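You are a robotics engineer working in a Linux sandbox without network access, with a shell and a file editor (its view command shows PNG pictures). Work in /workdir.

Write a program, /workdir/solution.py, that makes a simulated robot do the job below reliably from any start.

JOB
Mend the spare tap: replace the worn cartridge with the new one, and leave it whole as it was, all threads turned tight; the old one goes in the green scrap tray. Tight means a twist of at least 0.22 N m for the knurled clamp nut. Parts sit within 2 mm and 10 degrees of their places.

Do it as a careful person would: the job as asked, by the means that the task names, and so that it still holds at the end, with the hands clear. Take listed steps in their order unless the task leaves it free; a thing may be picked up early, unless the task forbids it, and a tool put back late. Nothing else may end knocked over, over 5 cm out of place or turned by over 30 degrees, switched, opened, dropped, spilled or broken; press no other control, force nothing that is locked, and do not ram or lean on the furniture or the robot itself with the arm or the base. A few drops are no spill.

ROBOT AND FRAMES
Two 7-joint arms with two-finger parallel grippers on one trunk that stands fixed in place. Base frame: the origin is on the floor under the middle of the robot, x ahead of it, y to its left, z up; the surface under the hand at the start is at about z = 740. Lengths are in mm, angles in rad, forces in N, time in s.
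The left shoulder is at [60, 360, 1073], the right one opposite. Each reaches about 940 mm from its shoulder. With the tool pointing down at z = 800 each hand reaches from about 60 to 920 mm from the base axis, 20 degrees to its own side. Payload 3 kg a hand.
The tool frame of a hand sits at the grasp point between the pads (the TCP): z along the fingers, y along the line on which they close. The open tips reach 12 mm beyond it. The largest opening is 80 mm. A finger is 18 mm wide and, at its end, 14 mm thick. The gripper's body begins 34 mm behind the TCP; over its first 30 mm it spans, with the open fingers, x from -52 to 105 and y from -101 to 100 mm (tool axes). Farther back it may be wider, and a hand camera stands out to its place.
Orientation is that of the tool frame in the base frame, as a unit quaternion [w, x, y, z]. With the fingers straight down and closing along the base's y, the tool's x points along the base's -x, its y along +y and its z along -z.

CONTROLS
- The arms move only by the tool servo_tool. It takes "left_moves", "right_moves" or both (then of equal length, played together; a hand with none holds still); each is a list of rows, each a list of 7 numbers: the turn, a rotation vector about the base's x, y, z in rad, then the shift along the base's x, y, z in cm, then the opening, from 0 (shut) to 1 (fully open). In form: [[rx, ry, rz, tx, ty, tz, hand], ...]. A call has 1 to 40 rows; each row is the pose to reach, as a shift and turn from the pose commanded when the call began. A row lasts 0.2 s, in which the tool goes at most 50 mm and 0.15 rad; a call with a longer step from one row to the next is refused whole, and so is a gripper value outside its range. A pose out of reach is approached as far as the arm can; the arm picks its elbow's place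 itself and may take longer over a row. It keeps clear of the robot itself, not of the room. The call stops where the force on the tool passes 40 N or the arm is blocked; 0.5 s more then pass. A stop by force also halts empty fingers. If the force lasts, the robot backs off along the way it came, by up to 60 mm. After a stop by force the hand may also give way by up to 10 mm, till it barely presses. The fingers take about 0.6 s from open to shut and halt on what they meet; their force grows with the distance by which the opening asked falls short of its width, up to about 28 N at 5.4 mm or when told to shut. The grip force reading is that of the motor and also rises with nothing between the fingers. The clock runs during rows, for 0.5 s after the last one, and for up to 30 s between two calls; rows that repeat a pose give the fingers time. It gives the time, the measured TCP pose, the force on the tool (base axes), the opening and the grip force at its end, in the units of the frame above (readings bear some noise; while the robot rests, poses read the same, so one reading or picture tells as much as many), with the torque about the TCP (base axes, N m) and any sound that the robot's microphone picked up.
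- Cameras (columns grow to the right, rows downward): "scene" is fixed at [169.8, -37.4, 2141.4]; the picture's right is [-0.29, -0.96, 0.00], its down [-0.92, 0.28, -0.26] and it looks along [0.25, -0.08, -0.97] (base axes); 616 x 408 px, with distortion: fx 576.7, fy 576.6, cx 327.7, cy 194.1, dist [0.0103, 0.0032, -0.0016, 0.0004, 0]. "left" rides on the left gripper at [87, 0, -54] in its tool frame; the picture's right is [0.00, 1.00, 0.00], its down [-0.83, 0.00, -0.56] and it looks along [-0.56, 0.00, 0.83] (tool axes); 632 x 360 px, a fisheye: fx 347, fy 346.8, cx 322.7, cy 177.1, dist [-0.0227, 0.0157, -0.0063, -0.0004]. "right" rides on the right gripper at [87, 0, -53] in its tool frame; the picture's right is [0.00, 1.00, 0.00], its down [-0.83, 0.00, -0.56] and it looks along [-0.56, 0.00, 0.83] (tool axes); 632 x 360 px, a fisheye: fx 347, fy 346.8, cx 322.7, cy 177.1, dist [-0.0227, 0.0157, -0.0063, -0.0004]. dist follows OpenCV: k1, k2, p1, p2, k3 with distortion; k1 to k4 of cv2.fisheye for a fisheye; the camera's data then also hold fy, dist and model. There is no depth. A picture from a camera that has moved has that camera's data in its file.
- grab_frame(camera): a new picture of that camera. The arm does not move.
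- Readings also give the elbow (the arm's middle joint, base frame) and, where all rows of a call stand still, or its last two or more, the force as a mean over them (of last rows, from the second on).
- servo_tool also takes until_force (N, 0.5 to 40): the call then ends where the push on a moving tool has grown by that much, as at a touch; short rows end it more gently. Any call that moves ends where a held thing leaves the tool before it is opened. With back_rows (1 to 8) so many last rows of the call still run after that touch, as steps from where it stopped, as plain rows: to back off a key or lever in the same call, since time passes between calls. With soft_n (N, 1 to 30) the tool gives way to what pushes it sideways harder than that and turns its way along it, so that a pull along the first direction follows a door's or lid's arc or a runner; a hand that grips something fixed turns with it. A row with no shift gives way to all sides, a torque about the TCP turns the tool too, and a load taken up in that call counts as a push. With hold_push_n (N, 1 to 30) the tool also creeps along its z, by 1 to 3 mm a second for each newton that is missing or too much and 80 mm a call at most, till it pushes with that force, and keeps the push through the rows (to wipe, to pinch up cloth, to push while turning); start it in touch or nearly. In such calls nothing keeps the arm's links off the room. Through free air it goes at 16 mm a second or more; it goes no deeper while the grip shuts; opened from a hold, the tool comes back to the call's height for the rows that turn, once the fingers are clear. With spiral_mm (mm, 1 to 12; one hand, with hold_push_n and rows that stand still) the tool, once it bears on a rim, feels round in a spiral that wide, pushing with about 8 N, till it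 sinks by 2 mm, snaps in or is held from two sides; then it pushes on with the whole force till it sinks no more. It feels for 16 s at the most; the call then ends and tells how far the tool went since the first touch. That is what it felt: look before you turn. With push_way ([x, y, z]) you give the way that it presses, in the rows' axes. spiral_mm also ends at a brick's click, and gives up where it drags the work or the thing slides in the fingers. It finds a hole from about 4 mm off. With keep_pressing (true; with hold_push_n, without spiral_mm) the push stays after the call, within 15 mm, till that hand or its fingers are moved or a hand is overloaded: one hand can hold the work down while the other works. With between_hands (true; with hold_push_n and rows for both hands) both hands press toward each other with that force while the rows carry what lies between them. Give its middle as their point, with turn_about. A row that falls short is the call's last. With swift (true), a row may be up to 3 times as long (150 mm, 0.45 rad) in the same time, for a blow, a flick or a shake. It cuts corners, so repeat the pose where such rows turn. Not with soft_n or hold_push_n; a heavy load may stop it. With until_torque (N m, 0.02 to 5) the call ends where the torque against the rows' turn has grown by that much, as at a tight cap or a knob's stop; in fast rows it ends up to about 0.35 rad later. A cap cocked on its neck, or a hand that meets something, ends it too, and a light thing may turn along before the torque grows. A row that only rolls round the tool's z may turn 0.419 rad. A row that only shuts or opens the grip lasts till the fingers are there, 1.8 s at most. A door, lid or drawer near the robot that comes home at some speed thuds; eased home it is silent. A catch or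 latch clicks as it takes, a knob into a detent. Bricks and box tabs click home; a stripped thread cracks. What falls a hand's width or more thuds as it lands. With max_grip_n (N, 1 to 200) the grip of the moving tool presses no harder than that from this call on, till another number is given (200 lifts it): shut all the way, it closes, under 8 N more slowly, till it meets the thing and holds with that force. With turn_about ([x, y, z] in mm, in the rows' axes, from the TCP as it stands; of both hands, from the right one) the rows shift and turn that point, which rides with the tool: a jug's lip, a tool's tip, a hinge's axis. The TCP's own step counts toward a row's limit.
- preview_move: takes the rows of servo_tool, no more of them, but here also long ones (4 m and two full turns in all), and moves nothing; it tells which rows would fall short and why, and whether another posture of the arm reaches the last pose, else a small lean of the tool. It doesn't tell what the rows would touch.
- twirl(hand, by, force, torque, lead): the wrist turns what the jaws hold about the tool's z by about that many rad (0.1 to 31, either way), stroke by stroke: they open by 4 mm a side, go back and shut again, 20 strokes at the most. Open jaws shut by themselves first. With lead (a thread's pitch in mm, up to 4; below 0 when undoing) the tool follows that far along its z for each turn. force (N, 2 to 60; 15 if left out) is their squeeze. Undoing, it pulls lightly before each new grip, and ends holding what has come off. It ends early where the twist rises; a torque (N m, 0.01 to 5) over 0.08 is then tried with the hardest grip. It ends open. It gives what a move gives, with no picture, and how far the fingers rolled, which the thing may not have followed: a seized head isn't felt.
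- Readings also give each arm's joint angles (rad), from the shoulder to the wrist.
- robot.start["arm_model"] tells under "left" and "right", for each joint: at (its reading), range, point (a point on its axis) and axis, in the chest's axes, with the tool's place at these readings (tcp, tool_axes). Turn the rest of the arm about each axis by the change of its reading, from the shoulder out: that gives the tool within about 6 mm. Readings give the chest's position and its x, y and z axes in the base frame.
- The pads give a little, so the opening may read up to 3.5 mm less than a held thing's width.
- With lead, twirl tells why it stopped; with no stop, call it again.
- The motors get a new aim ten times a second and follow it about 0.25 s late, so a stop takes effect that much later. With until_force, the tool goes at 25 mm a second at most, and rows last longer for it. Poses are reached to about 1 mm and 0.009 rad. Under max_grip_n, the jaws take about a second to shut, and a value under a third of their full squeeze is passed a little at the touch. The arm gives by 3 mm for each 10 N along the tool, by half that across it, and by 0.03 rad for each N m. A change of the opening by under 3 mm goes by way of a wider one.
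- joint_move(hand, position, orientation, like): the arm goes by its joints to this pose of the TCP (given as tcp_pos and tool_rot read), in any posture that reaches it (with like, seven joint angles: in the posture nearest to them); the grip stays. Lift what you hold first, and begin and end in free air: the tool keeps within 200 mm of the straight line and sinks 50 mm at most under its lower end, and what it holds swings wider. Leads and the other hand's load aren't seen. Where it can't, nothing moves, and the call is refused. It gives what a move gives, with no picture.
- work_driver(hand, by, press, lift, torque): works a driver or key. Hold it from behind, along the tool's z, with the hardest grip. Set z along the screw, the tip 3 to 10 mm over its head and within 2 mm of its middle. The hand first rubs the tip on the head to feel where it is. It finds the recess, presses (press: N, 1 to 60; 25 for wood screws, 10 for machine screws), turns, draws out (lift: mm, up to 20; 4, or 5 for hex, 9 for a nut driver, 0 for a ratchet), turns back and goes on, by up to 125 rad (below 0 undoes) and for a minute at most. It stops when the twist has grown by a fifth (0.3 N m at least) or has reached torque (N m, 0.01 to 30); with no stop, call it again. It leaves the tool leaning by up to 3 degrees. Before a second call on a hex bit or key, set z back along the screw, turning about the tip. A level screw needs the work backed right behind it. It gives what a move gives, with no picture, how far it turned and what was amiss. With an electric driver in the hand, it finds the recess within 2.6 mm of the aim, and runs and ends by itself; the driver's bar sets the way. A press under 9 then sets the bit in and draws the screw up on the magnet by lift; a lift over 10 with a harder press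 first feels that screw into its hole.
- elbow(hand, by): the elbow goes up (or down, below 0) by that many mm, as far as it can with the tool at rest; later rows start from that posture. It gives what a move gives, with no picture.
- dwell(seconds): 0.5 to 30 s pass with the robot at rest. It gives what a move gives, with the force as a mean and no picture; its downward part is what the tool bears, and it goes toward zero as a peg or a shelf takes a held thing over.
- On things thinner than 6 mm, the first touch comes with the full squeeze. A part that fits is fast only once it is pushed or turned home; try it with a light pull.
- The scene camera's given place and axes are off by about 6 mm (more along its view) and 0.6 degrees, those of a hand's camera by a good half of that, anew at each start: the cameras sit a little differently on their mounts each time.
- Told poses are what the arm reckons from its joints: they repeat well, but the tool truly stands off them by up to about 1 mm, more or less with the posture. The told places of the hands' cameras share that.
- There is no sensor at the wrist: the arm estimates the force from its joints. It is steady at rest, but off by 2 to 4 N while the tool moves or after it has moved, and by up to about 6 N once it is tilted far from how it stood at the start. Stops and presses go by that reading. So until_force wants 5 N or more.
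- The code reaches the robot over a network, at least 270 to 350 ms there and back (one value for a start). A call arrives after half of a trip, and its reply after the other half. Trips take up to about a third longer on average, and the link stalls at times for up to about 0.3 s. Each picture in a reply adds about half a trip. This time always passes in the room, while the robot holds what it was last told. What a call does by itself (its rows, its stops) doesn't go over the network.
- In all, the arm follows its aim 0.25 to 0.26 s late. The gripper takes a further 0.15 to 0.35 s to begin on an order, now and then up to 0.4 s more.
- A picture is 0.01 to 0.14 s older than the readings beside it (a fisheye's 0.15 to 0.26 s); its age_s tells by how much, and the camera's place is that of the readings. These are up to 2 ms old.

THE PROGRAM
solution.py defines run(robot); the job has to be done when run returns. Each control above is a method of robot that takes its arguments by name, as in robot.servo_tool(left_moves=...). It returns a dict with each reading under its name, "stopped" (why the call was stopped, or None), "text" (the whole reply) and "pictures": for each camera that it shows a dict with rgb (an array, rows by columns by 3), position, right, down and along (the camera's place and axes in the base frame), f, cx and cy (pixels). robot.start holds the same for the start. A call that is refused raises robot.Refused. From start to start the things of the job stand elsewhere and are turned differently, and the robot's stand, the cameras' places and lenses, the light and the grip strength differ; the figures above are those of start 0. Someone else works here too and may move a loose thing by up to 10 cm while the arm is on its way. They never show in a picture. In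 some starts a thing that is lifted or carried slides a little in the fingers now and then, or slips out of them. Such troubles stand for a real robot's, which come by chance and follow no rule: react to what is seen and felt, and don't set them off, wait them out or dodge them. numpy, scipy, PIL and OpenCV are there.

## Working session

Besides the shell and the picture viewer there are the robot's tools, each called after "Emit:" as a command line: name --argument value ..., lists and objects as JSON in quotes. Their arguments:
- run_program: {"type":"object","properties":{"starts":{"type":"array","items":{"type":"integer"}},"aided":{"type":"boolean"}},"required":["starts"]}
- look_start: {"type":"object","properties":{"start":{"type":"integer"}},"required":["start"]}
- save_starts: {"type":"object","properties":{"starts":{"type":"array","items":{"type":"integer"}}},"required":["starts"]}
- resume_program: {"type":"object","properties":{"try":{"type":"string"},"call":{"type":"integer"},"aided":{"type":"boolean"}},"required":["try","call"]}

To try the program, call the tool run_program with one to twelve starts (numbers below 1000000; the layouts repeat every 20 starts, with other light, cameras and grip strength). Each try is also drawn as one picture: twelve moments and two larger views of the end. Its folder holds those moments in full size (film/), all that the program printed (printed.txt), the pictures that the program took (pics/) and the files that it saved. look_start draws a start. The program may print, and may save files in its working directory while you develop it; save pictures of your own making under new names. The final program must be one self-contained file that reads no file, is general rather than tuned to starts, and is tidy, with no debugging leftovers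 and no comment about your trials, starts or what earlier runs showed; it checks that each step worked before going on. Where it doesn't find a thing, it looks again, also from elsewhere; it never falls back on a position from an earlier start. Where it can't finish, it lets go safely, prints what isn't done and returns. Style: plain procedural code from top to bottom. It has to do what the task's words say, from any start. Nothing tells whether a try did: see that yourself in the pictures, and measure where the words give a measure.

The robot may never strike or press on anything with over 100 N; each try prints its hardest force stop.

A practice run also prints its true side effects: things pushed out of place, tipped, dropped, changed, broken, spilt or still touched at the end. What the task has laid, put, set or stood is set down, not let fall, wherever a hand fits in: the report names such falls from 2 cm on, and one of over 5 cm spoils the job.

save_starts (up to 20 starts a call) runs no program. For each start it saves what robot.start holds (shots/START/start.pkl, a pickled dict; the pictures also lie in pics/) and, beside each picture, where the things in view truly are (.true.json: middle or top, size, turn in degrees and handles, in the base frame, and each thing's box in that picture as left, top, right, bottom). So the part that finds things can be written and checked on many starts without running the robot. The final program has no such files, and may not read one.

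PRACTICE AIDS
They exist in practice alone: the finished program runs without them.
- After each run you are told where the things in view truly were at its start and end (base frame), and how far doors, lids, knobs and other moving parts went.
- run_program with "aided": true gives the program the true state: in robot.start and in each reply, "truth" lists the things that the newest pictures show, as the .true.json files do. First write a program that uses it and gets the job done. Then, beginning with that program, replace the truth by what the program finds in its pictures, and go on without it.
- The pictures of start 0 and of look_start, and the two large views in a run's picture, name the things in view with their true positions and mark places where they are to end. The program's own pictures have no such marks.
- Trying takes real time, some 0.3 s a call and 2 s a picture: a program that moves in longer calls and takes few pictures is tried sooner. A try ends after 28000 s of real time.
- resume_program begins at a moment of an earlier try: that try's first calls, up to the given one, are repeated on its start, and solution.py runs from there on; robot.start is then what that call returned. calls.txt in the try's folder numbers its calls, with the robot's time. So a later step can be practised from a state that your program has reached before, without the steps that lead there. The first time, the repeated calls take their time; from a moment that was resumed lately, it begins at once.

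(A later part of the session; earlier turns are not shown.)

```bash
cd /workdir && ls && wc -l src/* && cat dev/build.sh && cat src/00_head.py src/10_shapes.py src/20_models.py
```

```text
__pycache__
dev
pics
runs
shots
solution.py
src
start0
   89 src/00_head.py
  148 src/10_shapes.py
   56 src/20_models.py
  146 src/30_vision.py
  193 src/40_search.py
  168 src/50_arm.py
  323 src/60_plan.py
  544 src/70_job.py
 1667 total
#!/bin/bash
cd /workdir; cat src/*.py "$@" > solution.py; python3 -m py_compile solution.py && wc -l solution.py
"""Mend the spare tap with the right arm and its hand camera.

Every part is known by its shape and is found by fitting that shape to the edges in the
pictures. Lengths are in mm, and a pose is a 4 x 4 matrix in the base frame.
"""
import itertools

import cv2
import numpy as np
from scipy import ndimage
from scipy.spatial.transform import Rotation

UP = np.array([0.0, 0.0, 1.0])
state = {}


class Setback(Exception):
    """A step did not work, but another try may."""


class Trouble(Exception):
    """A step did not work and cannot be made good."""


# ---------------------------------------------------------------- poses

def pose(position=(0, 0, 0), turn=np.eye(3)):
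    T = np.eye(4)
    T[:3, :3] = turn
    T[:3, 3] = position
    return T


def about(axis, degrees):
    return Rotation.from_euler(axis, degrees, degrees=True).as_matrix()


def rotation(vector):
    return Rotation.from_rotvec(vector).as_matrix()


def turn_between(A, B):
    """Rotation vector, in base axes, that takes the orientation of A to that of B."""
    return Rotation.from_matrix(B[:3, :3] @ A[:3, :3].T).as_rotvec()


def inverse(T):
    return pose(-T[:3, :3].T @ T[:3, 3], T[:3, :3].T)


def apply(T, points):
    return np.asarray(points, float) @ T[:3, :3].T + T[:3, 3]


def shifted(T, shift):
    return pose(T[:3, 3] + shift, T[:3, :3])


def unit(vectors):
    return vectors / (np.linalg.norm(vectors, axis=-1, keepdims=True) + 1e-9)


def yaw_of(T):
    return np.degrees(np.arctan2(T[1, 0] - T[0, 1], T[0, 0] + T[1, 1]))


def tilt_of(T):
    return np.degrees(np.arccos(np.clip(T[2, 2], -1, 1)))


def apart(A, B):
    """How far two poses differ, in mm, with a degree counted as 0.4 mm."""
    return np.linalg.norm(A[:3, 3] - B[:3, 3]) + 0.4 * np.degrees(np.linalg.norm(turn_between(A, B)))


def apart_in_plan(A, B):
    return apart(shifted(A, (B[2, 3] - A[2, 3]) * UP), B)


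def swing(start, end):
    """Shortest rotation that takes one direction to another."""
    axis = np.cross(start, end)
    return rotation(unit(axis) * np.arctan2(np.linalg.norm(axis), np.dot(start, end)))


def wrap(degrees, period=360.0):
    return (degrees + period / 2) % period - period / 2


# ---------------------------------------------------------------- shapes

CELL = 0.25


def lattice(*axes):
    return np.stack(np.meshgrid(*axes, indexing="ij"), axis=-1).reshape(-1, len(axes)).astype(float)


def circle(radius, height, spacing=9.0):
    angle = np.linspace(0, 2 * np.pi, max(12, int(2 * np.pi * radius / spacing)), endpoint=False)
    return np.c_[radius * np.cos(angle), radius * np.sin(angle), angle * 0 + height]


def turned(profile, at=np.eye(4), drawn=True, spacing=9.0):
    """A solid of revolution. Its profile lists radius, height and how the circle there shows:
    1 as a line, 0 only against the background, -1 never."""
    corners = np.array(profile, float)
    radius, low, high = corners[:, 0].max(), corners[:, 1].min(), corners[:, 1].max()
    field = np.zeros((int((high - low + 4) / CELL), int((radius + 2) / CELL)), np.uint8)
    cv2.fillPoly(field, [np.round((corners[:, :2] - [0, low - 2]) / CELL).astype(np.int32)], 1)
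    field = (ndimage.distance_transform_edt(1 - field) - ndimage.distance_transform_edt(field)) * CELL
    skin = [circle(*(start + share * (end - start)), spacing)
            for start, end in zip(corners[:, :2], np.roll(corners[:, :2], -1, axis=0)) if start[0] or end[0]
            for share in np.arange(0, 1, spacing / (np.linalg.norm(end - start) + 1e-6))]
    return dict(at=at, drawn=drawn, profile=corners, field=field, skin=np.concatenate(skin),
                low=np.array([-radius, -radius, low]), high=np.array([radius, radius, high]))


def block(low, high, at=np.eye(4), drawn=True, spacing=9.0):
    low, high = np.array(low, float), np.array(high, float)
    grid = lattice(*(np.linspace(a, b, int((b - a) / spacing) + 2) for a, b in zip(low, high)))
    return dict(at=at, drawn=drawn, low=low, high=high, skin=grid[((grid == low) | (grid == high)).any(1)])


def rod(start, end, radius, drawn=True):
    way = np.subtract(end, start, dtype=float)
    length = np.linalg.norm(way)
    return turned([(0, 0, 0), (radius, 0, -1), (radius, length, -1), (0, length, 0)],
                  pose(start, swing(UP, way / length)), drawn)


def placed(shapes, T, drawn=True):
    return [dict(shape, at=T @ shape["at"], drawn=drawn and shape["drawn"]) for shape in shapes]


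def skin_of(shapes):
    return np.concatenate([apply(shape["at"], shape["skin"]) for shape in shapes])


def local_distance(shape, points):
    if "field" not in shape:
        out = np.maximum(shape["low"] - points, points - shape["high"])
        return np.linalg.norm(np.maximum(out, 0), axis=-1) + np.minimum(out.max(-1), 0)
    field = shape["field"]
    column = np.hypot(points[..., 0], points[..., 1]) / CELL
    row = (points[..., 2] - shape["low"][2] + 2) / CELL
    near_column = np.minimum(column, field.shape[1] - 1)
    near_row = np.clip(row, 0, field.shape[0] - 1)
    inner = field[np.round(near_row).astype(int), np.round(near_column).astype(int)]
    beyond = np.hypot(column - near_column, row - near_row) * CELL
    return np.where(beyond > 0, np.hypot(inner, beyond), inner)


def distance(shapes, points):
    """Distance from each point to the nearest of the shapes, below 0 inside one."""
    return np.min([local_distance(shape, apply(inverse(shape["at"]), points)) for shape in shapes], axis=0)


def hidden(shapes, points, eye):
    """Which of the points are covered by one of the shapes, seen from the eye."""
    covered = np.zeros(len(points), bool)
    for shape in shapes:
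        back = inverse(shape["at"])
        start = apply(back, points)
        way = apply(back, eye) - start + 1e-9
        first, second = (shape["low"] + 0.3 - start) / way, (shape["high"] - 0.3 - start) / way
        enter = np.maximum(np.minimum(first, second).max(1), 0)
        leave = np.minimum(np.maximum(first, second).min(1), 1)
        hit = np.flatnonzero((enter < leave) & ~covered)
        if "field" in shape and len(hit):
            steps = enter[hit, None] + (leave - enter)[hit, None] * np.linspace(0, 1, 40)
            inside = local_distance(shape, start[hit, None] + steps[..., None] * way[hit, None])
            hit = hit[inside.min(1) < -0.55]
        covered[hit] = True
    return covered


def line_points(start, end, spacing):
    count = max(1, int(round(np.linalg.norm(end - start) / spacing)))
    share = (np.arange(count)[:, None] + 0.5) / count
    return start + share * (end - start), np.tile(unit(end - start), (count, 1))


def turned_lines(shape, eye, spacing):
    profile = shape["profile"]
    sides = np.roll(profile[:, :2], -1, axis=0) - profile[:, :2]
    normals = unit(sides[:, ::-1] * [1, -1])
    eye_radius, eye_angle = np.hypot(eye[0], eye[1]), np.arctan2(eye[1], eye[0])
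    lines = []
    for i, (radius, height, shows) in enumerate(profile):
        if radius > 0 and shows >= 0:
            count = max(8, int(2 * np.pi * radius / spacing))
            angle = (np.arange(count) + 0.5) * 2 * np.pi / count
            out = eye_radius * np.cos(angle - eye_angle) - radius
            before, after = (n[0] * out + n[1] * (eye[2] - height) > 0 for n in (normals[i - 1], normals[i]))
            angle = angle[(before | after) if shows else (before != after)]
            lines.append((np.c_[radius * np.cos(angle), radius * np.sin(angle), angle * 0 + height],
                          np.c_[-np.sin(angle), np.cos(angle), angle * 0]))
        if radius > 0 and normals[i, 0] > 0.05 and np.linalg.norm(sides[i]) > spacing / 2:
            cosine = (radius - normals[i, 1] * (eye[2] - height) / normals[i, 0]) / (eye_radius + 1e-9)
            for side in (-1, 1) if abs(cosine) < 1 else ():
                angle = eye_angle + side * np.arccos(cosine)
                ends = [np.array([r * np.cos(angle), r * np.sin(angle), z])
                        for r, z in (profile[i, :2], profile[i, :2] + sides[i])]
                lines.append(line_points(*ends, spacing))
    return lines


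def block_lines(shape, eye, spacing):
    bounds = np.array([shape["low"], shape["high"]])
    facing = np.array([eye < bounds[0], eye > bounds[1]])
    lines = []
    for along in range(3):
        a, b = (along + 1) % 3, (along + 2) % 3
        for i, j in ((0, 0), (0, 1), (1, 0), (1, 1)):
            if facing[i, a] or facing[j, b]:
                ends = bounds.copy()
                ends[:, a], ends[:, b] = bounds[i, a], bounds[j, b]
                length = bounds[1, along] - bounds[0, along]
                lines.append(line_points(*ends, max(spacing, length / 25)))
    return lines


def outline(shapes, eye, others, spacing):
    """Points on the lines that the shapes show to the eye, and the lines' directions there."""
    points, ways = [], []
    for shape in shapes:
        if shape["drawn"]:
            lines_of = turned_lines if "field" in shape else block_lines
            for spots, way in lines_of(shape, apply(inverse(shape["at"]), eye), spacing):
                points.append(apply(shape["at"], spots))
                ways.append(way @ shape["at"][:3, :3].T)
    points, ways = np.concatenate(points), np.concatenate(ways)
    seen = ~hidden(shapes + others, points, eye)
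    return points[seen], ways[seen]


# ---------------------------------------------------------------- the things of the job

TABLE = 740.0
SPOUT = [(0, -20, 64), (0, -50, 64), (0, -63, 70), (0, -80, 110), (0, -91, 121), (0, -114, 125), (0, -127, 118),
         (0, -134, 101), (0, -134, 82)]
CARTRIDGE = [turned([(0, 0, 0), (17.1, 0.2, 1), (17, 14, 1), (17.2, 33.5, 1), (11.9, 34, 1), (12.1, 47.2, 1), (0, 48, 0)]),
             block((-5, -5, 48), (5, 5, 77.6))]
TRAY_SIDE = [block((51, -50, 1), (52.5, 50, 26), drawn=False), rod((53.2, -45, 27.7), (53.2, 45, 27.7), 0.1)]
SHAPES = {
    "body": [turned([(0, 33, 0), (31.4, 33, -1), (31.4, 35, 1), (23.9, 38.8, 1), (23.8, 92, -1), (28.3, 98, 0),
                     (28.9, 106.5, 1), (20.6, 110, -1), (20.3, 120, -1), (18.5, 119.3, 1), (18.1, 89, 0), (0, 89, 0)]),
             block((-64.7, -99.6, 6.3), (64.7, 69.6, 33.3)), block((-67, -102, 0.3), (67, 72, 6.3))]
    + [rod(start, end, 8.9) for start, end in zip(SPOUT, SPOUT[1:])],
    "old": CARTRIDGE,
    "new": CARTRIDGE,
    "ring": [turned([(12.7, 0.3, 1), (17.1, 0.2, 1), (17.2, 8.6, 1), (12.7, 8.9, 1)])],
    "nut": [turned([(21.5, 0, 1), (24.7, 0.1, 1), (24.6, 25.3, 1), (12.5, 25.7, 1), (12.7, 22.2, 1), (21.5, 22, 0)])],
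    "dome": [turned([(26, -0.1, 1), (28.8, -0.3, 1), (28.7, 30, 1), (23.2, 37.2, 0), (14.1, 43, 0), (8.7, 42.6, 1),
                     (9.2, 41, -1), (14, 41, -1), (26, 29, -1)])],
    "lever": [turned([(0, 0, 0), (12.8, -0.3, 1), (12.9, 18.6, 1), (8.2, 24, 0), (6.6, 24.1, 1), (0, 24.1, 0)]),
              turned([(0, 10, 0), (4.5, 10, -1), (4.5, 26, -1), (6.6, 27.6, 0), (6.3, 31, 1), (8.6, 66, 0), (6, 76, 1),
                      (3.5, 76, -1), (3.3, 80, 0), (0, 80, 0)], pose((0, 0, 8.4), about("y", -90)))],
    "tray": [block((-54, -54, 0), (54, 54, 4), drawn=False)]
    + [shape for angle in (0, 90, 180, 270) for shape in placed(TRAY_SIDE, pose(turn=about("z", angle)))],
}
SKINS = {name: skin_of(shapes) for name, shapes in SHAPES.items()}

# Where each part sits in the tap. A cartridge's groove runs along its y, like the rib that it sits on.
SEAT = {name: pose((0, 0, height), about("y", lean)) for name, height, lean in (
    ("old", 89, 0), ("new", 89, 0), ("ring", 123, 0), ("nut", 110, 0), ("dome", 107, 0), ("lever", 150.6, -3))}

# Spots of known colour on each thing, and the colours' bounds: the logarithms of brightness, of
# red over green and of blue over green, each taken against the wood of the bench.
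BARREL = [circle(17.2, 19), circle(17.2, 28), circle(12.1, 41)]
SPOTS = {name: (colour, np.concatenate(circles)) for name, colour, circles in (
    ("body", "brass", [circle(23.9, 52), circle(23.9, 75), circle(28.7, 102)]),
    ("old", "brown", BARREL),
    ("new", "blue", BARREL),
    ("ring", "red", [circle(15, 8.8), circle(15, 0.2), circle(17.2, 4.5)]),
    ("nut", "grey", [circle(16, 25.6), circle(21, 25.5), circle(24.7, 8), circle(24.7, 17), circle(16, 21.9)]),
    ("dome", "brass", [circle(28.8, 8), circle(28.7, 22), circle(26, 33.6), circle(18, 40.6), circle(26, 8)]),
    ("lever", "grey", [apply(SHAPES["lever"][1]["at"], circle(*place)) for place in ((7, 40), (7.7, 52), (8.5, 64))]),
    ("tray", "green", [circle(20, 4), circle(48, 4)]))}
COLOURS = {"wood": ((-1.2, -0.17, -0.06), (0.8, 0.07, 0.09)), "brass": ((-2.0, 0.05, -1.5), (0.5, 0.5, -0.15)),
           "brown": ((-2.2, -0.1, -0.2), (-0.9, 0.3, 0.2)), "blue": ((-2.5, -1.5, 0.5), (0.3, -0.12, 2.0)),
           "red": ((-2.8, 0.5, -0.05), (0.0, 2.0, 0.45)), "grey": ((-0.8, -0.25, 0.25), (0.8, -0.11, 0.42)),
           "green": ((-2.0, -1.5, -0.15), (0.4, -0.38, 0.35))}

FINGER = [block((-9, 0, -10), (9, 14, 12), spacing=6), block((-11, 6, -34), (11, 26, -2))]


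def finger_shapes(hand, width):
    return [shape for angle in (0, 180) for shape in
            placed(FINGER, hand @ pose(turn=about("z", angle)) @ pose((0, width / 2, 0)))]
```

```bash
cd /workdir && cat src/30_vision.py src/40_search.py
```

```text
# ---------------------------------------------------------------- pictures

EDGE = 0.05
STANDING = (30, 30, 1e-3, 1e-5, 1e-5, 0.3)
ANYHOW = (10, 10, 10, 0.2, 0.2, 0.2)


def make_shot(picture, hand, width):
    """A picture with what the fits need of it: its camera, its colours and its edges."""
    image = cv2.GaussianBlur(np.log(picture["rgb"].astype(np.float32) + 20), (0, 0), 0.8)
    axes = np.array([picture["right"], picture["down"], picture["along"]], float).T
    dx, dy = (cv2.Scharr(image, cv2.CV_32F, *order, scale=1 / 32) for order in ((1, 0), (0, 1)))
    red, green, blue = np.log(np.maximum(np.exp(image) - 16, 4)).transpose(2, 0, 1)
    return dict(camera=pose(picture["position"], Rotation.from_matrix(axes).as_matrix()),
                focal=np.array([picture["f"], picture["fy"]]), centre=np.array([picture["cx"], picture["cy"]]),
                dist=np.array(picture["dist"], float), fingers=finger_shapes(hand, width),
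                tints=np.dstack([green, red - green, blue - green]),
                edges=np.dstack([(dx * dx - dy * dy).sum(2), (2 * dx * dy).sum(2)]))


def camera_of(shot):
    return shot["camera"] @ state["mount"]


def project(shot, points):
    """Pixels of points in a fisheye picture."""
    local = apply(inverse(camera_of(shot)), points)
    radius = np.hypot(local[..., 0], local[..., 1]) + 1e-9
    angle = np.minimum(np.arctan2(radius, local[..., 2]), 1.3)
    bent = angle * np.polyval([*shot["dist"][::-1], 1], angle * angle)
    return local[..., :2] * (bent / radius)[..., None] * shot["focal"] + shot["centre"]


def in_picture(shot, pixels, margin=3):
    size = np.array(shot["tints"].shape[1::-1])
    return np.all((pixels > margin) & (pixels < size - 1 - margin), axis=-1)


def sample(image, pixels):
    rows, columns = pixels[..., 1].ravel(), pixels[..., 0].ravel()
    layers = [ndimage.map_coordinates(layer, [rows, columns], order=1, mode="nearest")
              for layer in np.atleast_3d(image).transpose(2, 0, 1)]
    return np.stack(layers, axis=-1).reshape(pixels.shape[:-1] + image.shape[2:])


def seen_lines(shapes, shot, others, spacing_px=4.0):
    """The shapes' visible line points, their pixels and the lines' normals in the picture."""
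    eye = camera_of(shot)[:3, 3]
    spacing = spacing_px * np.linalg.norm(shapes[0]["at"][:3, 3] - eye) / shot["focal"][0]
    points, ways = outline(shapes, eye, others + shot["fingers"], spacing)
    pixels = project(shot, points)
    normals = unit(project(shot, points + 0.1 * ways) - pixels)[:, ::-1] * [1, -1]
    keep = in_picture(shot, pixels)
    return points[keep], pixels[keep], normals[keep]


def edge_profiles(shot, pixels, normals, offsets):
    """How strongly the picture changes across each line, at these offsets from it."""
    along = normals[:, ::-1] * [1, -1]
    spots = pixels[:, None] + offsets[None, :, None] * normals[:, None]
    edges = sum(sample(shot["edges"], spots + side * along[:, None]) for side in (-1.5, 0, 1.5)) / 3
    doubled = np.c_[normals[:, 0] ** 2 - normals[:, 1] ** 2, 2 * normals[:, 0] * normals[:, 1]]
    across = np.einsum("ijk,ik->ij", edges, doubled)
    return np.sqrt(np.maximum(2 * across - np.linalg.norm(edges, axis=2), 0))


def nearest_edges(shot, pixels, normals, reach):
    """For each line point, the offset of the likeliest edge near it and how clear that edge is."""
    offsets = np.arange(-2.5 * reach - 1, 2.5 * reach + 1.1, 0.5)
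    strength = ndimage.gaussian_filter1d(edge_profiles(shot, pixels, normals, offsets), 1.0, axis=1)
    before, middle, after = strength[:, :-2], strength[:, 1:-1], strength[:, 2:]
    clear = np.where((middle >= before) & (middle > after), middle ** 2 / (middle ** 2 + EDGE ** 2), 0)
    best = np.argmax(clear * np.exp(-0.5 * (offsets[1:-1] / reach) ** 2), axis=1)
    pick = np.arange(len(pixels)), best
    bend = np.minimum(before[pick] - 2 * middle[pick] + after[pick], -1e-9)
    return offsets[1:-1][best] + np.clip(0.25 * (before[pick] - after[pick]) / bend, -0.5, 0.5), clear[pick]


def support(shapes, shots, others):
    """The share of the shapes' lines that the pictures bear out, and the number of points tried."""
    total, count = 0.0, 0
    for shot in shots:
        points, pixels, normals = seen_lines(shapes, shot, others)
        if len(points):
            offset, clear = nearest_edges(shot, pixels, normals, 1.0)
            total += np.sum(np.sqrt(clear) * np.exp(-0.5 * (offset / 0.9) ** 2))
            count += len(points)
    return total / (count + 5), count


def likeness(tints, colour):
    low, high = np.array(COLOURS[colour]) + state["wood"]
    beyond = np.maximum(np.maximum(low - tints, tints - high), 0) / (0.15, 0.04, 0.04)
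    return np.exp(-0.5 * (beyond ** 2).sum(-1))


def colour_match(name, T, shots, others):
    """The share of a thing's visible spots that have its colour; a half if none can be seen."""
    colour, spots = SPOTS[name]
    spots = apply(T, spots)
    if name == "nut":  # it mirrors the wood, but for where it faces up
        spots = spots[distance(placed(SHAPES[name], T), spots + 2 * UP) > 1.3]
    matches = [[0.5, 0.5]]
    for shot in shots:
        pixels = project(shot, spots)
        covers = placed(SHAPES[name], T) + others + shot["fingers"]
        seen = in_picture(shot, pixels) & ~hidden(covers, spots, camera_of(shot)[:3, 3])
        matches.append(likeness(sample(shot["tints"], pixels[seen]), colour))
    return np.concatenate(matches).mean()


def fit(shapes, T, shots, others, freedom, reaches=(6, 4, 2.5, 1.5, 1), axes=np.eye(3), mount_freedom=(1e-5,) * 6):
    """Move the shapes from the pose T until their lines lie on the edges in the pictures.

    freedom is how far they may be off: shifts along and turns about the axes. With
    mount_freedom, the camera's seat on the hand is corrected as well.
    """
    stiffness = 1 / np.r_[freedom, mount_freedom] ** 2
    moved = np.zeros(12)
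    for reach in reaches:
        slopes, gaps, weights = [], [], []
        for shot in shots:
            points, pixels, normals = seen_lines(placed(shapes, T), shot, others)
            if len(points):
                offset, clear = nearest_edges(shot, pixels, normals, reach)
                slope = np.stack([((project(shot, points + 0.01 * axis) - pixels) * normals).sum(1) * 100
                                  for axis in np.eye(3)], axis=1)
                camera = camera_of(shot)
                slopes.append(np.c_[slope @ axes, np.cross(points - T[:3, 3], slope) @ axes, -slope @ camera[:3, :3],
                                    -np.cross(points - camera[:3, 3], slope) @ camera[:3, :3]])
                gaps.append(offset)
                weights.append(clear)
        if not slopes:
            break
        slopes, gaps, weights = (np.concatenate(a) for a in (slopes, gaps, weights))
        step = np.zeros(12)
        for scale in (1.0, 0.8, 0.6, 0.5, 0.5):
            weight = weights / (1 + ((gaps - slopes @ step) / (scale * reach)) ** 2) ** 2 / reach ** 2
            step = np.linalg.solve(slopes.T @ (slopes * weight[:, None]) + np.diag(stiffness),
                                   slopes.T @ (gaps * weight) - stiffness * moved)
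        moved += step
        T = pose(T[:3, 3] + axes @ step[:3], rotation(axes @ step[3:6]) @ T[:3, :3])
        state["mount"] = state["mount"] @ pose(step[6:9], rotation(step[9:]))
    return T


# ---------------------------------------------------------------- finding things in pictures

MAP_CELL = 4.0
MAP_CORNER = np.array([150.0, -850.0])
MAP_SIZE = (250, 320)


def tap_shapes():
    """The body with all that sits on it, in the body's own frame."""
    return SHAPES["body"] + [shape for name in state["stack"] for shape in placed(SHAPES[name], SEAT[name])]


def shapes_of(name):
    return tap_shapes() if name == "body" else SHAPES[name]


def pose_of(name):
    if name == state["held"]:
        return state["hand"] @ state["grasp"]
    if name in state["stack"]:
        return state["at"]["body"] @ SEAT[name]
    return state["at"][name]


def middle_of(name, T):
    return apply(T, SPOTS[name][1].mean(0))


def is_known(name):
    return name in state["at"] or name in state["stack"] or name == state["held"]


def scene(*without):
    """The shapes of all things whose places are known, but for those named."""
    names = [name for name in [*state["at"], state["held"]] if name and name not in without]
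    return [shape for name in names for shape in placed(shapes_of(name), pose_of(name))]


def floor_at(point):
    """Height of what a thing would stand on there: the tap's board, the tray or the bench."""
    for name, index in (("body", 1), ("tray", 0)):
        if name in state["at"]:
            plate = SHAPES[name][index]
            local = apply(inverse(state["at"][name]), point)[:2]
            if np.all((local > plate["low"][:2]) & (local < plate["high"][:2])):
                return TABLE + plate["high"][2]
    return TABLE


def quality(name, T, shots):
    """How well the pictures show the thing at this pose, from 0 to 1."""
    others = scene(name)
    share, count = support(placed(shapes_of(name), T), shots, others)
    return share * (0.55 + 0.45 * colour_match(name, T, shots, others)) * min(1.0, count / 30)


def cover_mask(shot, shapes):
    mask = np.zeros(shot["tints"].shape[:2], np.uint8)
    for shape in shapes:
        cv2.fillConvexPoly(mask, cv2.convexHull(np.round(project(shot, skin_of([shape]))).astype(np.int32)), 1)
    return cv2.dilate(mask, np.ones((5, 5), np.uint8)) > 0


def colour_seeds(name, shots, heights, count):
    """Places that have the thing's colour in the pictures, the likeliest first."""
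    colour, spots = SPOTS[name]
    size = 0.5 * np.linalg.norm(spots - spots.mean(0), axis=1).mean()
    axes = np.arange(280, 950, 6.0), np.arange(-700, 300, 6.0), TABLE + np.array(heights, float)
    places = lattice(*axes)
    known = [shape for shape in scene(name) if "field" in shape]
    votes, views = np.zeros(len(places)), np.zeros(len(places))
    for shot in shots:
        match = likeness(shot["tints"], colour)
        match = np.where(cover_mask(shot, known), np.minimum(match, 0.2), match)
        blur = size * shot["focal"][0] / (camera_of(shot)[2, 3] - TABLE)
        blobs = cv2.GaussianBlur(match, (0, 0), blur) - 0.8 * cv2.GaussianBlur(match, (0, 0), 3 * blur)
        pixels = project(shot, places)
        seen = in_picture(shot, pixels)
        seen[seen] = sample(cover_mask(shot, shot["fingers"]).astype(np.float32), pixels[seen]) < 0.5
        votes[seen] += np.sqrt(np.maximum(sample(blobs, pixels[seen]), 0))
        views += seen
    votes /= views + 0.5
    seeds = []
    while len(seeds) < count and votes.max() > 0.08:
        seeds.append(places[np.argmax(votes)])
        votes[np.linalg.norm(places - seeds[-1], axis=1) < 20 + 2 * size] = 0
    return seeds


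def attitudes(name, kind):
    """Orientations to try: "standing", "resting" in any way that is stable, or "leaning" anyhow."""
    yaws = np.arange(0, 360, 15)
    if name == "lever":
        rolls = {"standing": [0], "resting": [0, 90, -90, 130, -130, 180], "leaning": [0, 90, -90, 180]}[kind]
        slopes = [-50, -20, 20, 50] if kind == "leaning" else [0]
        return [about("xyz", (roll, slope, yaw)) for roll in rolls for slope in slopes for yaw in yaws]
    upright = [about("z", yaw) for yaw in {"body": yaws, "tray": yaws[:6], "old": yaws[:6:2],
                                           "new": yaws[:6:2]}.get(name, [0])]
    tilts = {"standing": [], "resting": [90, 180], "leaning": [15, 30, 48, 68, 90, 112, 135, 158, 180]}[kind]
    return upright + [about("yz", (tilt, yaw)) for tilt in tilts
                      for yaw in np.linspace(0, 360, 1 + int(23 * np.sin(np.radians(tilt))), endpoint=False)]


def edge_maps(shot):
    """For eight directions, how near each pixel is to an edge that runs that way."""
    if "maps" not in shot:
        doubled = np.arange(8) * np.pi / 4
        across = shot["edges"] @ np.array([np.cos(doubled), np.sin(doubled)], np.float32)
        power = np.maximum(3 * across - 2 * np.linalg.norm(shot["edges"], axis=2, keepdims=True), 0)
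        maps = ndimage.gaussian_filter(np.sqrt(power / (power + EDGE ** 2)), (1, 1, 0))
        maps = ndimage.maximum_filter(maps, (3, 3, 1))
        shot["maps"] = maps - 0.5 * maps.mean(2, keepdims=True)
    return shot["maps"]


def rough_match(shapes, T, shifts, shots, others):
    """How well the lines meet edges when the shapes are moved from T by each of the shifts."""
    total, count = np.zeros(len(shifts)), 8
    for shot in shots:
        points, pixels, normals = seen_lines(placed(shapes, T), shot, others, 7.0)
        if len(points):
            maps = edge_maps(shot)
            way = np.round(np.arctan2(normals[:, 1], normals[:, 0]) / np.pi * 8).astype(int) % 8
            slide = project(shot, points.mean(0) + shifts) - project(shot, points.mean(0))
            spots = np.clip(np.round(pixels + slide[:, None]).astype(int), 0, np.array(maps.shape[1::-1]) - 1)
            total += maps[spots[..., 1], spots[..., 0], way].sum(1)
            count += len(points)
    return total / count


def search(name, shots, seeds, kind):
    """The best pose of a thing near any of the seeds, and its quality."""
    shapes, others = shapes_of(name), scene(name)
    skin, middle = skin_of(shapes), SPOTS[name][1].mean(0)
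    span = np.arange(-18, 19, 3.0 if kind == "leaning" else 2.0)
    shifts = lattice(span, span, span if kind == "leaning" else [0])
    guesses = []
    for seed in seeds:
        for turn in attitudes(name, kind):
            T = pose(seed - turn @ middle, turn)
            if kind != "leaning":
                T[2, 3] = (TABLE if name in ("body", "tray") else floor_at(seed)) - (skin @ turn[2]).min()
            scores = rough_match(shapes, T, shifts, shots, others if kind == "leaning" else [])
            guesses.append((scores.max(), shifted(T, shifts[scores.argmax()])))
    guesses.sort(key=lambda guess: -guess[0] * (1 + colour_match(name, guess[1], shots[:1], [])))
    best = (0.0, None)
    for _, T in guesses[:3 if kind == "standing" else 10]:
        T = fit(shapes, T, shots, others, STANDING if kind == "standing" else ANYHOW, (4, 3, 2, 1.5, 1))
        depth = max(TABLE - apply(T, skin)[:, 2].min(), -distance(others, apply(T, skin)).min() if others else 0)
        score = quality(name, T, shots) - 0.03 * max(0.0, depth - 3)
        if score > best[0]:
            best = (score, T)
    return best


def learn_wood(shots):
    """The bench's colour under this light: the commonest strong tint in reach of the hand."""
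    places = lattice(np.arange(400, 760, 6.0), np.arange(-400, 100, 6.0), [TABLE])
    tints = np.concatenate([sample(shot["tints"], pixels[in_picture(shot, pixels)])
                            for shot in shots for pixels in [project(shot, places)]])
    state["wood"] = np.median(tints[tints[:, 2] < np.percentile(tints[:, 2], 70)], axis=0)


def map_bench(shots):
    """Chart where the bench is bare, and where something tall (the leaflet, a wall) bounds it."""
    cells = lattice(*(np.arange(n) for n in MAP_SIZE)) * MAP_CELL + MAP_CORNER
    places = np.c_[cells, np.full(len(cells), TABLE)]
    wood, views, shaded = (np.zeros(len(places)) for _ in range(3))
    for shot in shots:
        pixels = project(shot, places)
        inside = in_picture(shot, pixels) & (sample(cover_mask(shot, shot["fingers"]) * 1.0, pixels) < 0.5)
        covered = sample(cover_mask(shot, scene()) * 1.0, pixels) > 0.5
        wood += (inside & ~covered) * likeness(sample(shot["tints"], pixels), "wood")
        views += inside & ~covered
        shaded += inside & covered
    under_spout = np.linalg.norm(cells - apply(state["at"]["body"], (0, -140, 0))[:2], axis=1) < 90
    bare = np.where(views > 0, wood > 0.55 * views, shaded > 0) | (distance(scene(), places) < 10) | under_spout
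    bare = ndimage.binary_opening(ndimage.median_filter(bare.reshape(MAP_SIZE), 3), iterations=3)
    tap_row, tap_column = np.round((state["at"]["body"][:2, 3] - MAP_CORNER) / MAP_CELL).astype(int)
    patches = ndimage.label(bare)[0]
    bare = patches == patches[tap_row, tap_column]
    bench = ndimage.binary_fill_holes(ndimage.binary_closing(np.pad(bare, 12), iterations=10))[12:-12, 12:-12]
    tall = ~bench
    tall[:tap_row - 15] = tall[tap_row - 15]
    for key, blocked in (("to_clutter", bench & ~bare), ("to_edge", ~bench & ~tall), ("to_tall", tall)):
        outside, inside = ndimage.distance_transform_edt(~blocked), ndimage.distance_transform_edt(blocked)
        state[key] = np.where(blocked, 0.5 - inside, outside - 0.5) * MAP_CELL


def on_map(key, points):
    return sample(state[key], ((points[..., :2] - MAP_CORNER) / MAP_CELL)[..., ::-1])
```

```bash
cd /workdir && cat src/50_arm.py
```

```text
# ---------------------------------------------------------------- the arm

DOWN = np.diag([-1.0, 1.0, -1.0])
ELBOW_ROOM = 140.0


def hand_pose(position, yaw=0.0, pitch=0.0):
    """Fingers down. At yaw 0 the camera is on the robot's side; pitch tips the fingers away from it."""
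    return pose(position, about("z", yaw) @ about("y", -pitch) @ DOWN)


def hand_yaw(hand):
    return wrap(yaw_of(hand[:3, :3] @ DOWN) - 45) + 45


def hand_lean(hand):
    return 180 - tilt_of(hand)


def raised(hand, height):
    return shifted(hand, height * UP)


def backed(hand, length):
    return hand @ pose((0, 0, -length))


def between(start, end, step):
    """Hand poses along a straight way, turning only through the wrist's free range."""
    yaws = [hand_yaw(start), hand_yaw(end)]
    leans = [Rotation.from_matrix(swing(-UP, hand[:3, 2])).as_rotvec() for hand in (start, end)]
    shift = end[:3, 3] - start[:3, 3]
    turn = np.radians(abs(yaws[1] - yaws[0])) + np.linalg.norm(leans[1] - leans[0])
    count = max(1, int(np.ceil(max(np.linalg.norm(shift) / step, turn / 0.14))))
    return [pose(start[:3, 3] + share * shift, rotation(leans[0] + share * (leans[1] - leans[0]))
                 @ about("z", yaws[0] + share * (yaws[1] - yaws[0])) @ DOWN)
            for share in np.arange(1, count + 1) / count]


def poses_along(route, step):
    return [hand for leg in zip(route, route[1:]) for hand in between(*leg, step)]


def forget(name):
    """Note that a thing is no longer where it was thought to be."""
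    state["last_seen"][name] = pose_of(name)
    state["at"].pop(name, None)
    if name in state["stack"]:
        state["stack"].remove(name)
    if name == state["held"]:
        state["held"] = None


def take_in(reply):
    """Keep the readings of a reply, and tell why the call was stopped, if it was."""
    w, x, y, z = reply["right_tool_rot"]
    state["hand"] = pose(reply["right_tcp_pos"], Rotation.from_quat([x, y, z, w]).as_matrix())
    state["width"], state["joints"] = reply["right_grip_width"], np.array(reply["right_joint angles"])
    stopped = reply.get("stopped") or ""
    if state["held"] and (state["width"] < 3 or "left the tool" in stopped):
        forget(state["held"])
        raise Setback("it slipped out of the fingers")
    return stopped


def row(turn=(0, 0, 0), shift=(0, 0, 0)):
    return [*map(float, turn), *(float(mm) / 10 for mm in shift), state["opening"]]


def row_to(hand):
    return row(turn_between(state["hand"], hand), hand[:3, 3] - state["hand"][:3, 3])


def servo(rows, **options):
    return take_in(state["robot"].servo_tool(right_moves=rows, **options))


def move(target, step=40.0, **options):
    """Go straight to a hand pose, by at most step mm a row."""
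    for _ in range(8):
        way = between(state["hand"], target, step)
        rows = [row_to(hand) for hand in way[:21]]
        stopped = servo(rows + rows[-1:], **options)
        if stopped or len(way) <= 21:
            return stopped
    return "the arm does not get there"


def roll_to(yaw, rise=0.0):
    """Turn the upright hand on the spot."""
    turn = np.radians(yaw - hand_yaw(state["hand"]))
    count = max(6, int(abs(turn) / 0.4) + 1)
    rows = [row(share * turn * -state["hand"][:3, 2], share * rise * UP) for share in np.arange(1, count + 1) / count]
    return servo(rows + rows[-1:])


def arm_axes(joints):
    """A point on each joint's axis, the axes' directions and the hand's pose, at these joint angles."""
    model, T, points, axes = state["arm"], state["chest"], [], []
    for angle, point, axis in zip(joints - model["at"], np.array(model["point"]), np.array(model["axis"])):
        points.append(apply(T, point))
        axes.append(T[:3, :3] @ axis)
        turn = rotation(angle * axis)
        T = T @ pose(point - turn @ point, turn)
    return np.array(points), np.array(axes), T @ pose(model["tcp"], np.transpose(model["tool_axes"]))


def follow(joints, hand, swivel=0.0):
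    """The joint angles at a hand pose near by: the arm turns its joints the least, and swivels its elbow by so much."""
    for _ in range(4):
        points, axes, now = arm_axes(joints)
        slopes = np.c_[np.cross(axes, now[:3, 3] - points) / 300, axes].T
        idle = np.linalg.svd(slopes)[2][-1]
        joints = joints + np.linalg.pinv(slopes, 1e-3) @ np.r_[(hand - now)[:3, 3] / 300, turn_between(now, hand)]
        joints, swivel = joints + swivel * idle * np.sign(idle[0] - idle[2]), 0.0
    return joints


def postures(joints, route):
    return list(itertools.accumulate(poses_along(route, 40), follow, initial=joints))


def strain(joints, route):
    """Above 0 where, along a route, the elbow nears the wall, the upper arm twists far or a joint meets its end."""
    way, (low, high) = np.array(postures(joints, route)), np.transpose(state["arm"]["range"])
    room = on_map("to_tall", np.array([[250, arm_axes(posture)[0][3, 1]] for posture in way])).min()
    return max((ELBOW_ROOM - room) / 10, 3 * (np.abs(way[:, 2]).max() - 1.1), 3 * np.max([low - way, way - high]))


def plan_swivel(joints, route):
    """The postures through which to swivel the elbow before going along a route, and the strain that remains."""
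    chains = [list(itertools.accumulate([step] * 8, lambda posture, by: follow(posture, route[0], by), initial=joints))
              for step in (-0.35, 0.35)]
    choices = [(chain[1:count + 1], strain(chain[count], route)) for chain in chains for count in range(len(chain))]
    return min(choices, key=lambda choice: max(choice[1], -1.5) + 0.1 * len(choice[0]))


def swivel_to(joints):
    x, y, z, w = Rotation.from_matrix(state["hand"][:3, :3]).as_quat().tolist()
    try:
        take_in(state["robot"].joint_move(hand="right", position=state["hand"][:3, 3].tolist(),
                                          orientation=[w, x, y, z], like=joints.tolist()))
    except state["robot"].Refused:
        print("The elbow cannot be swivelled here.")


def in_reach(hand):
    way = between(state["hand"], raised(hand, 120), 80)[::-3][::-1] + [backed(hand, 60), hand]
    return "every row is in reach" in state["robot"].preview_move(right_moves=[row_to(step) for step in way])["text"]


def set_fingers(width, force=200):
    state["opening"] = float(np.clip(width / 80, 0, 1))
    return servo([row()] * 2, max_grip_n=force)


def take_shot():
    picture = state["robot"].grab_frame(camera="right")["pictures"]["right"]
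    return make_shot(picture, state["hand"], state["width"])


def park_left_arm():
    shift = np.array([400, 430, 1200]) - state["robot"].start["left_tcp_pos"]
    count = int(np.linalg.norm(shift) / 40) + 1
    rows = [[0, 0, 0, *map(float, shift * (i + 1) / count / 10), 1] for i in range(count)]
    take_in(state["robot"].servo_tool(left_moves=rows))
```

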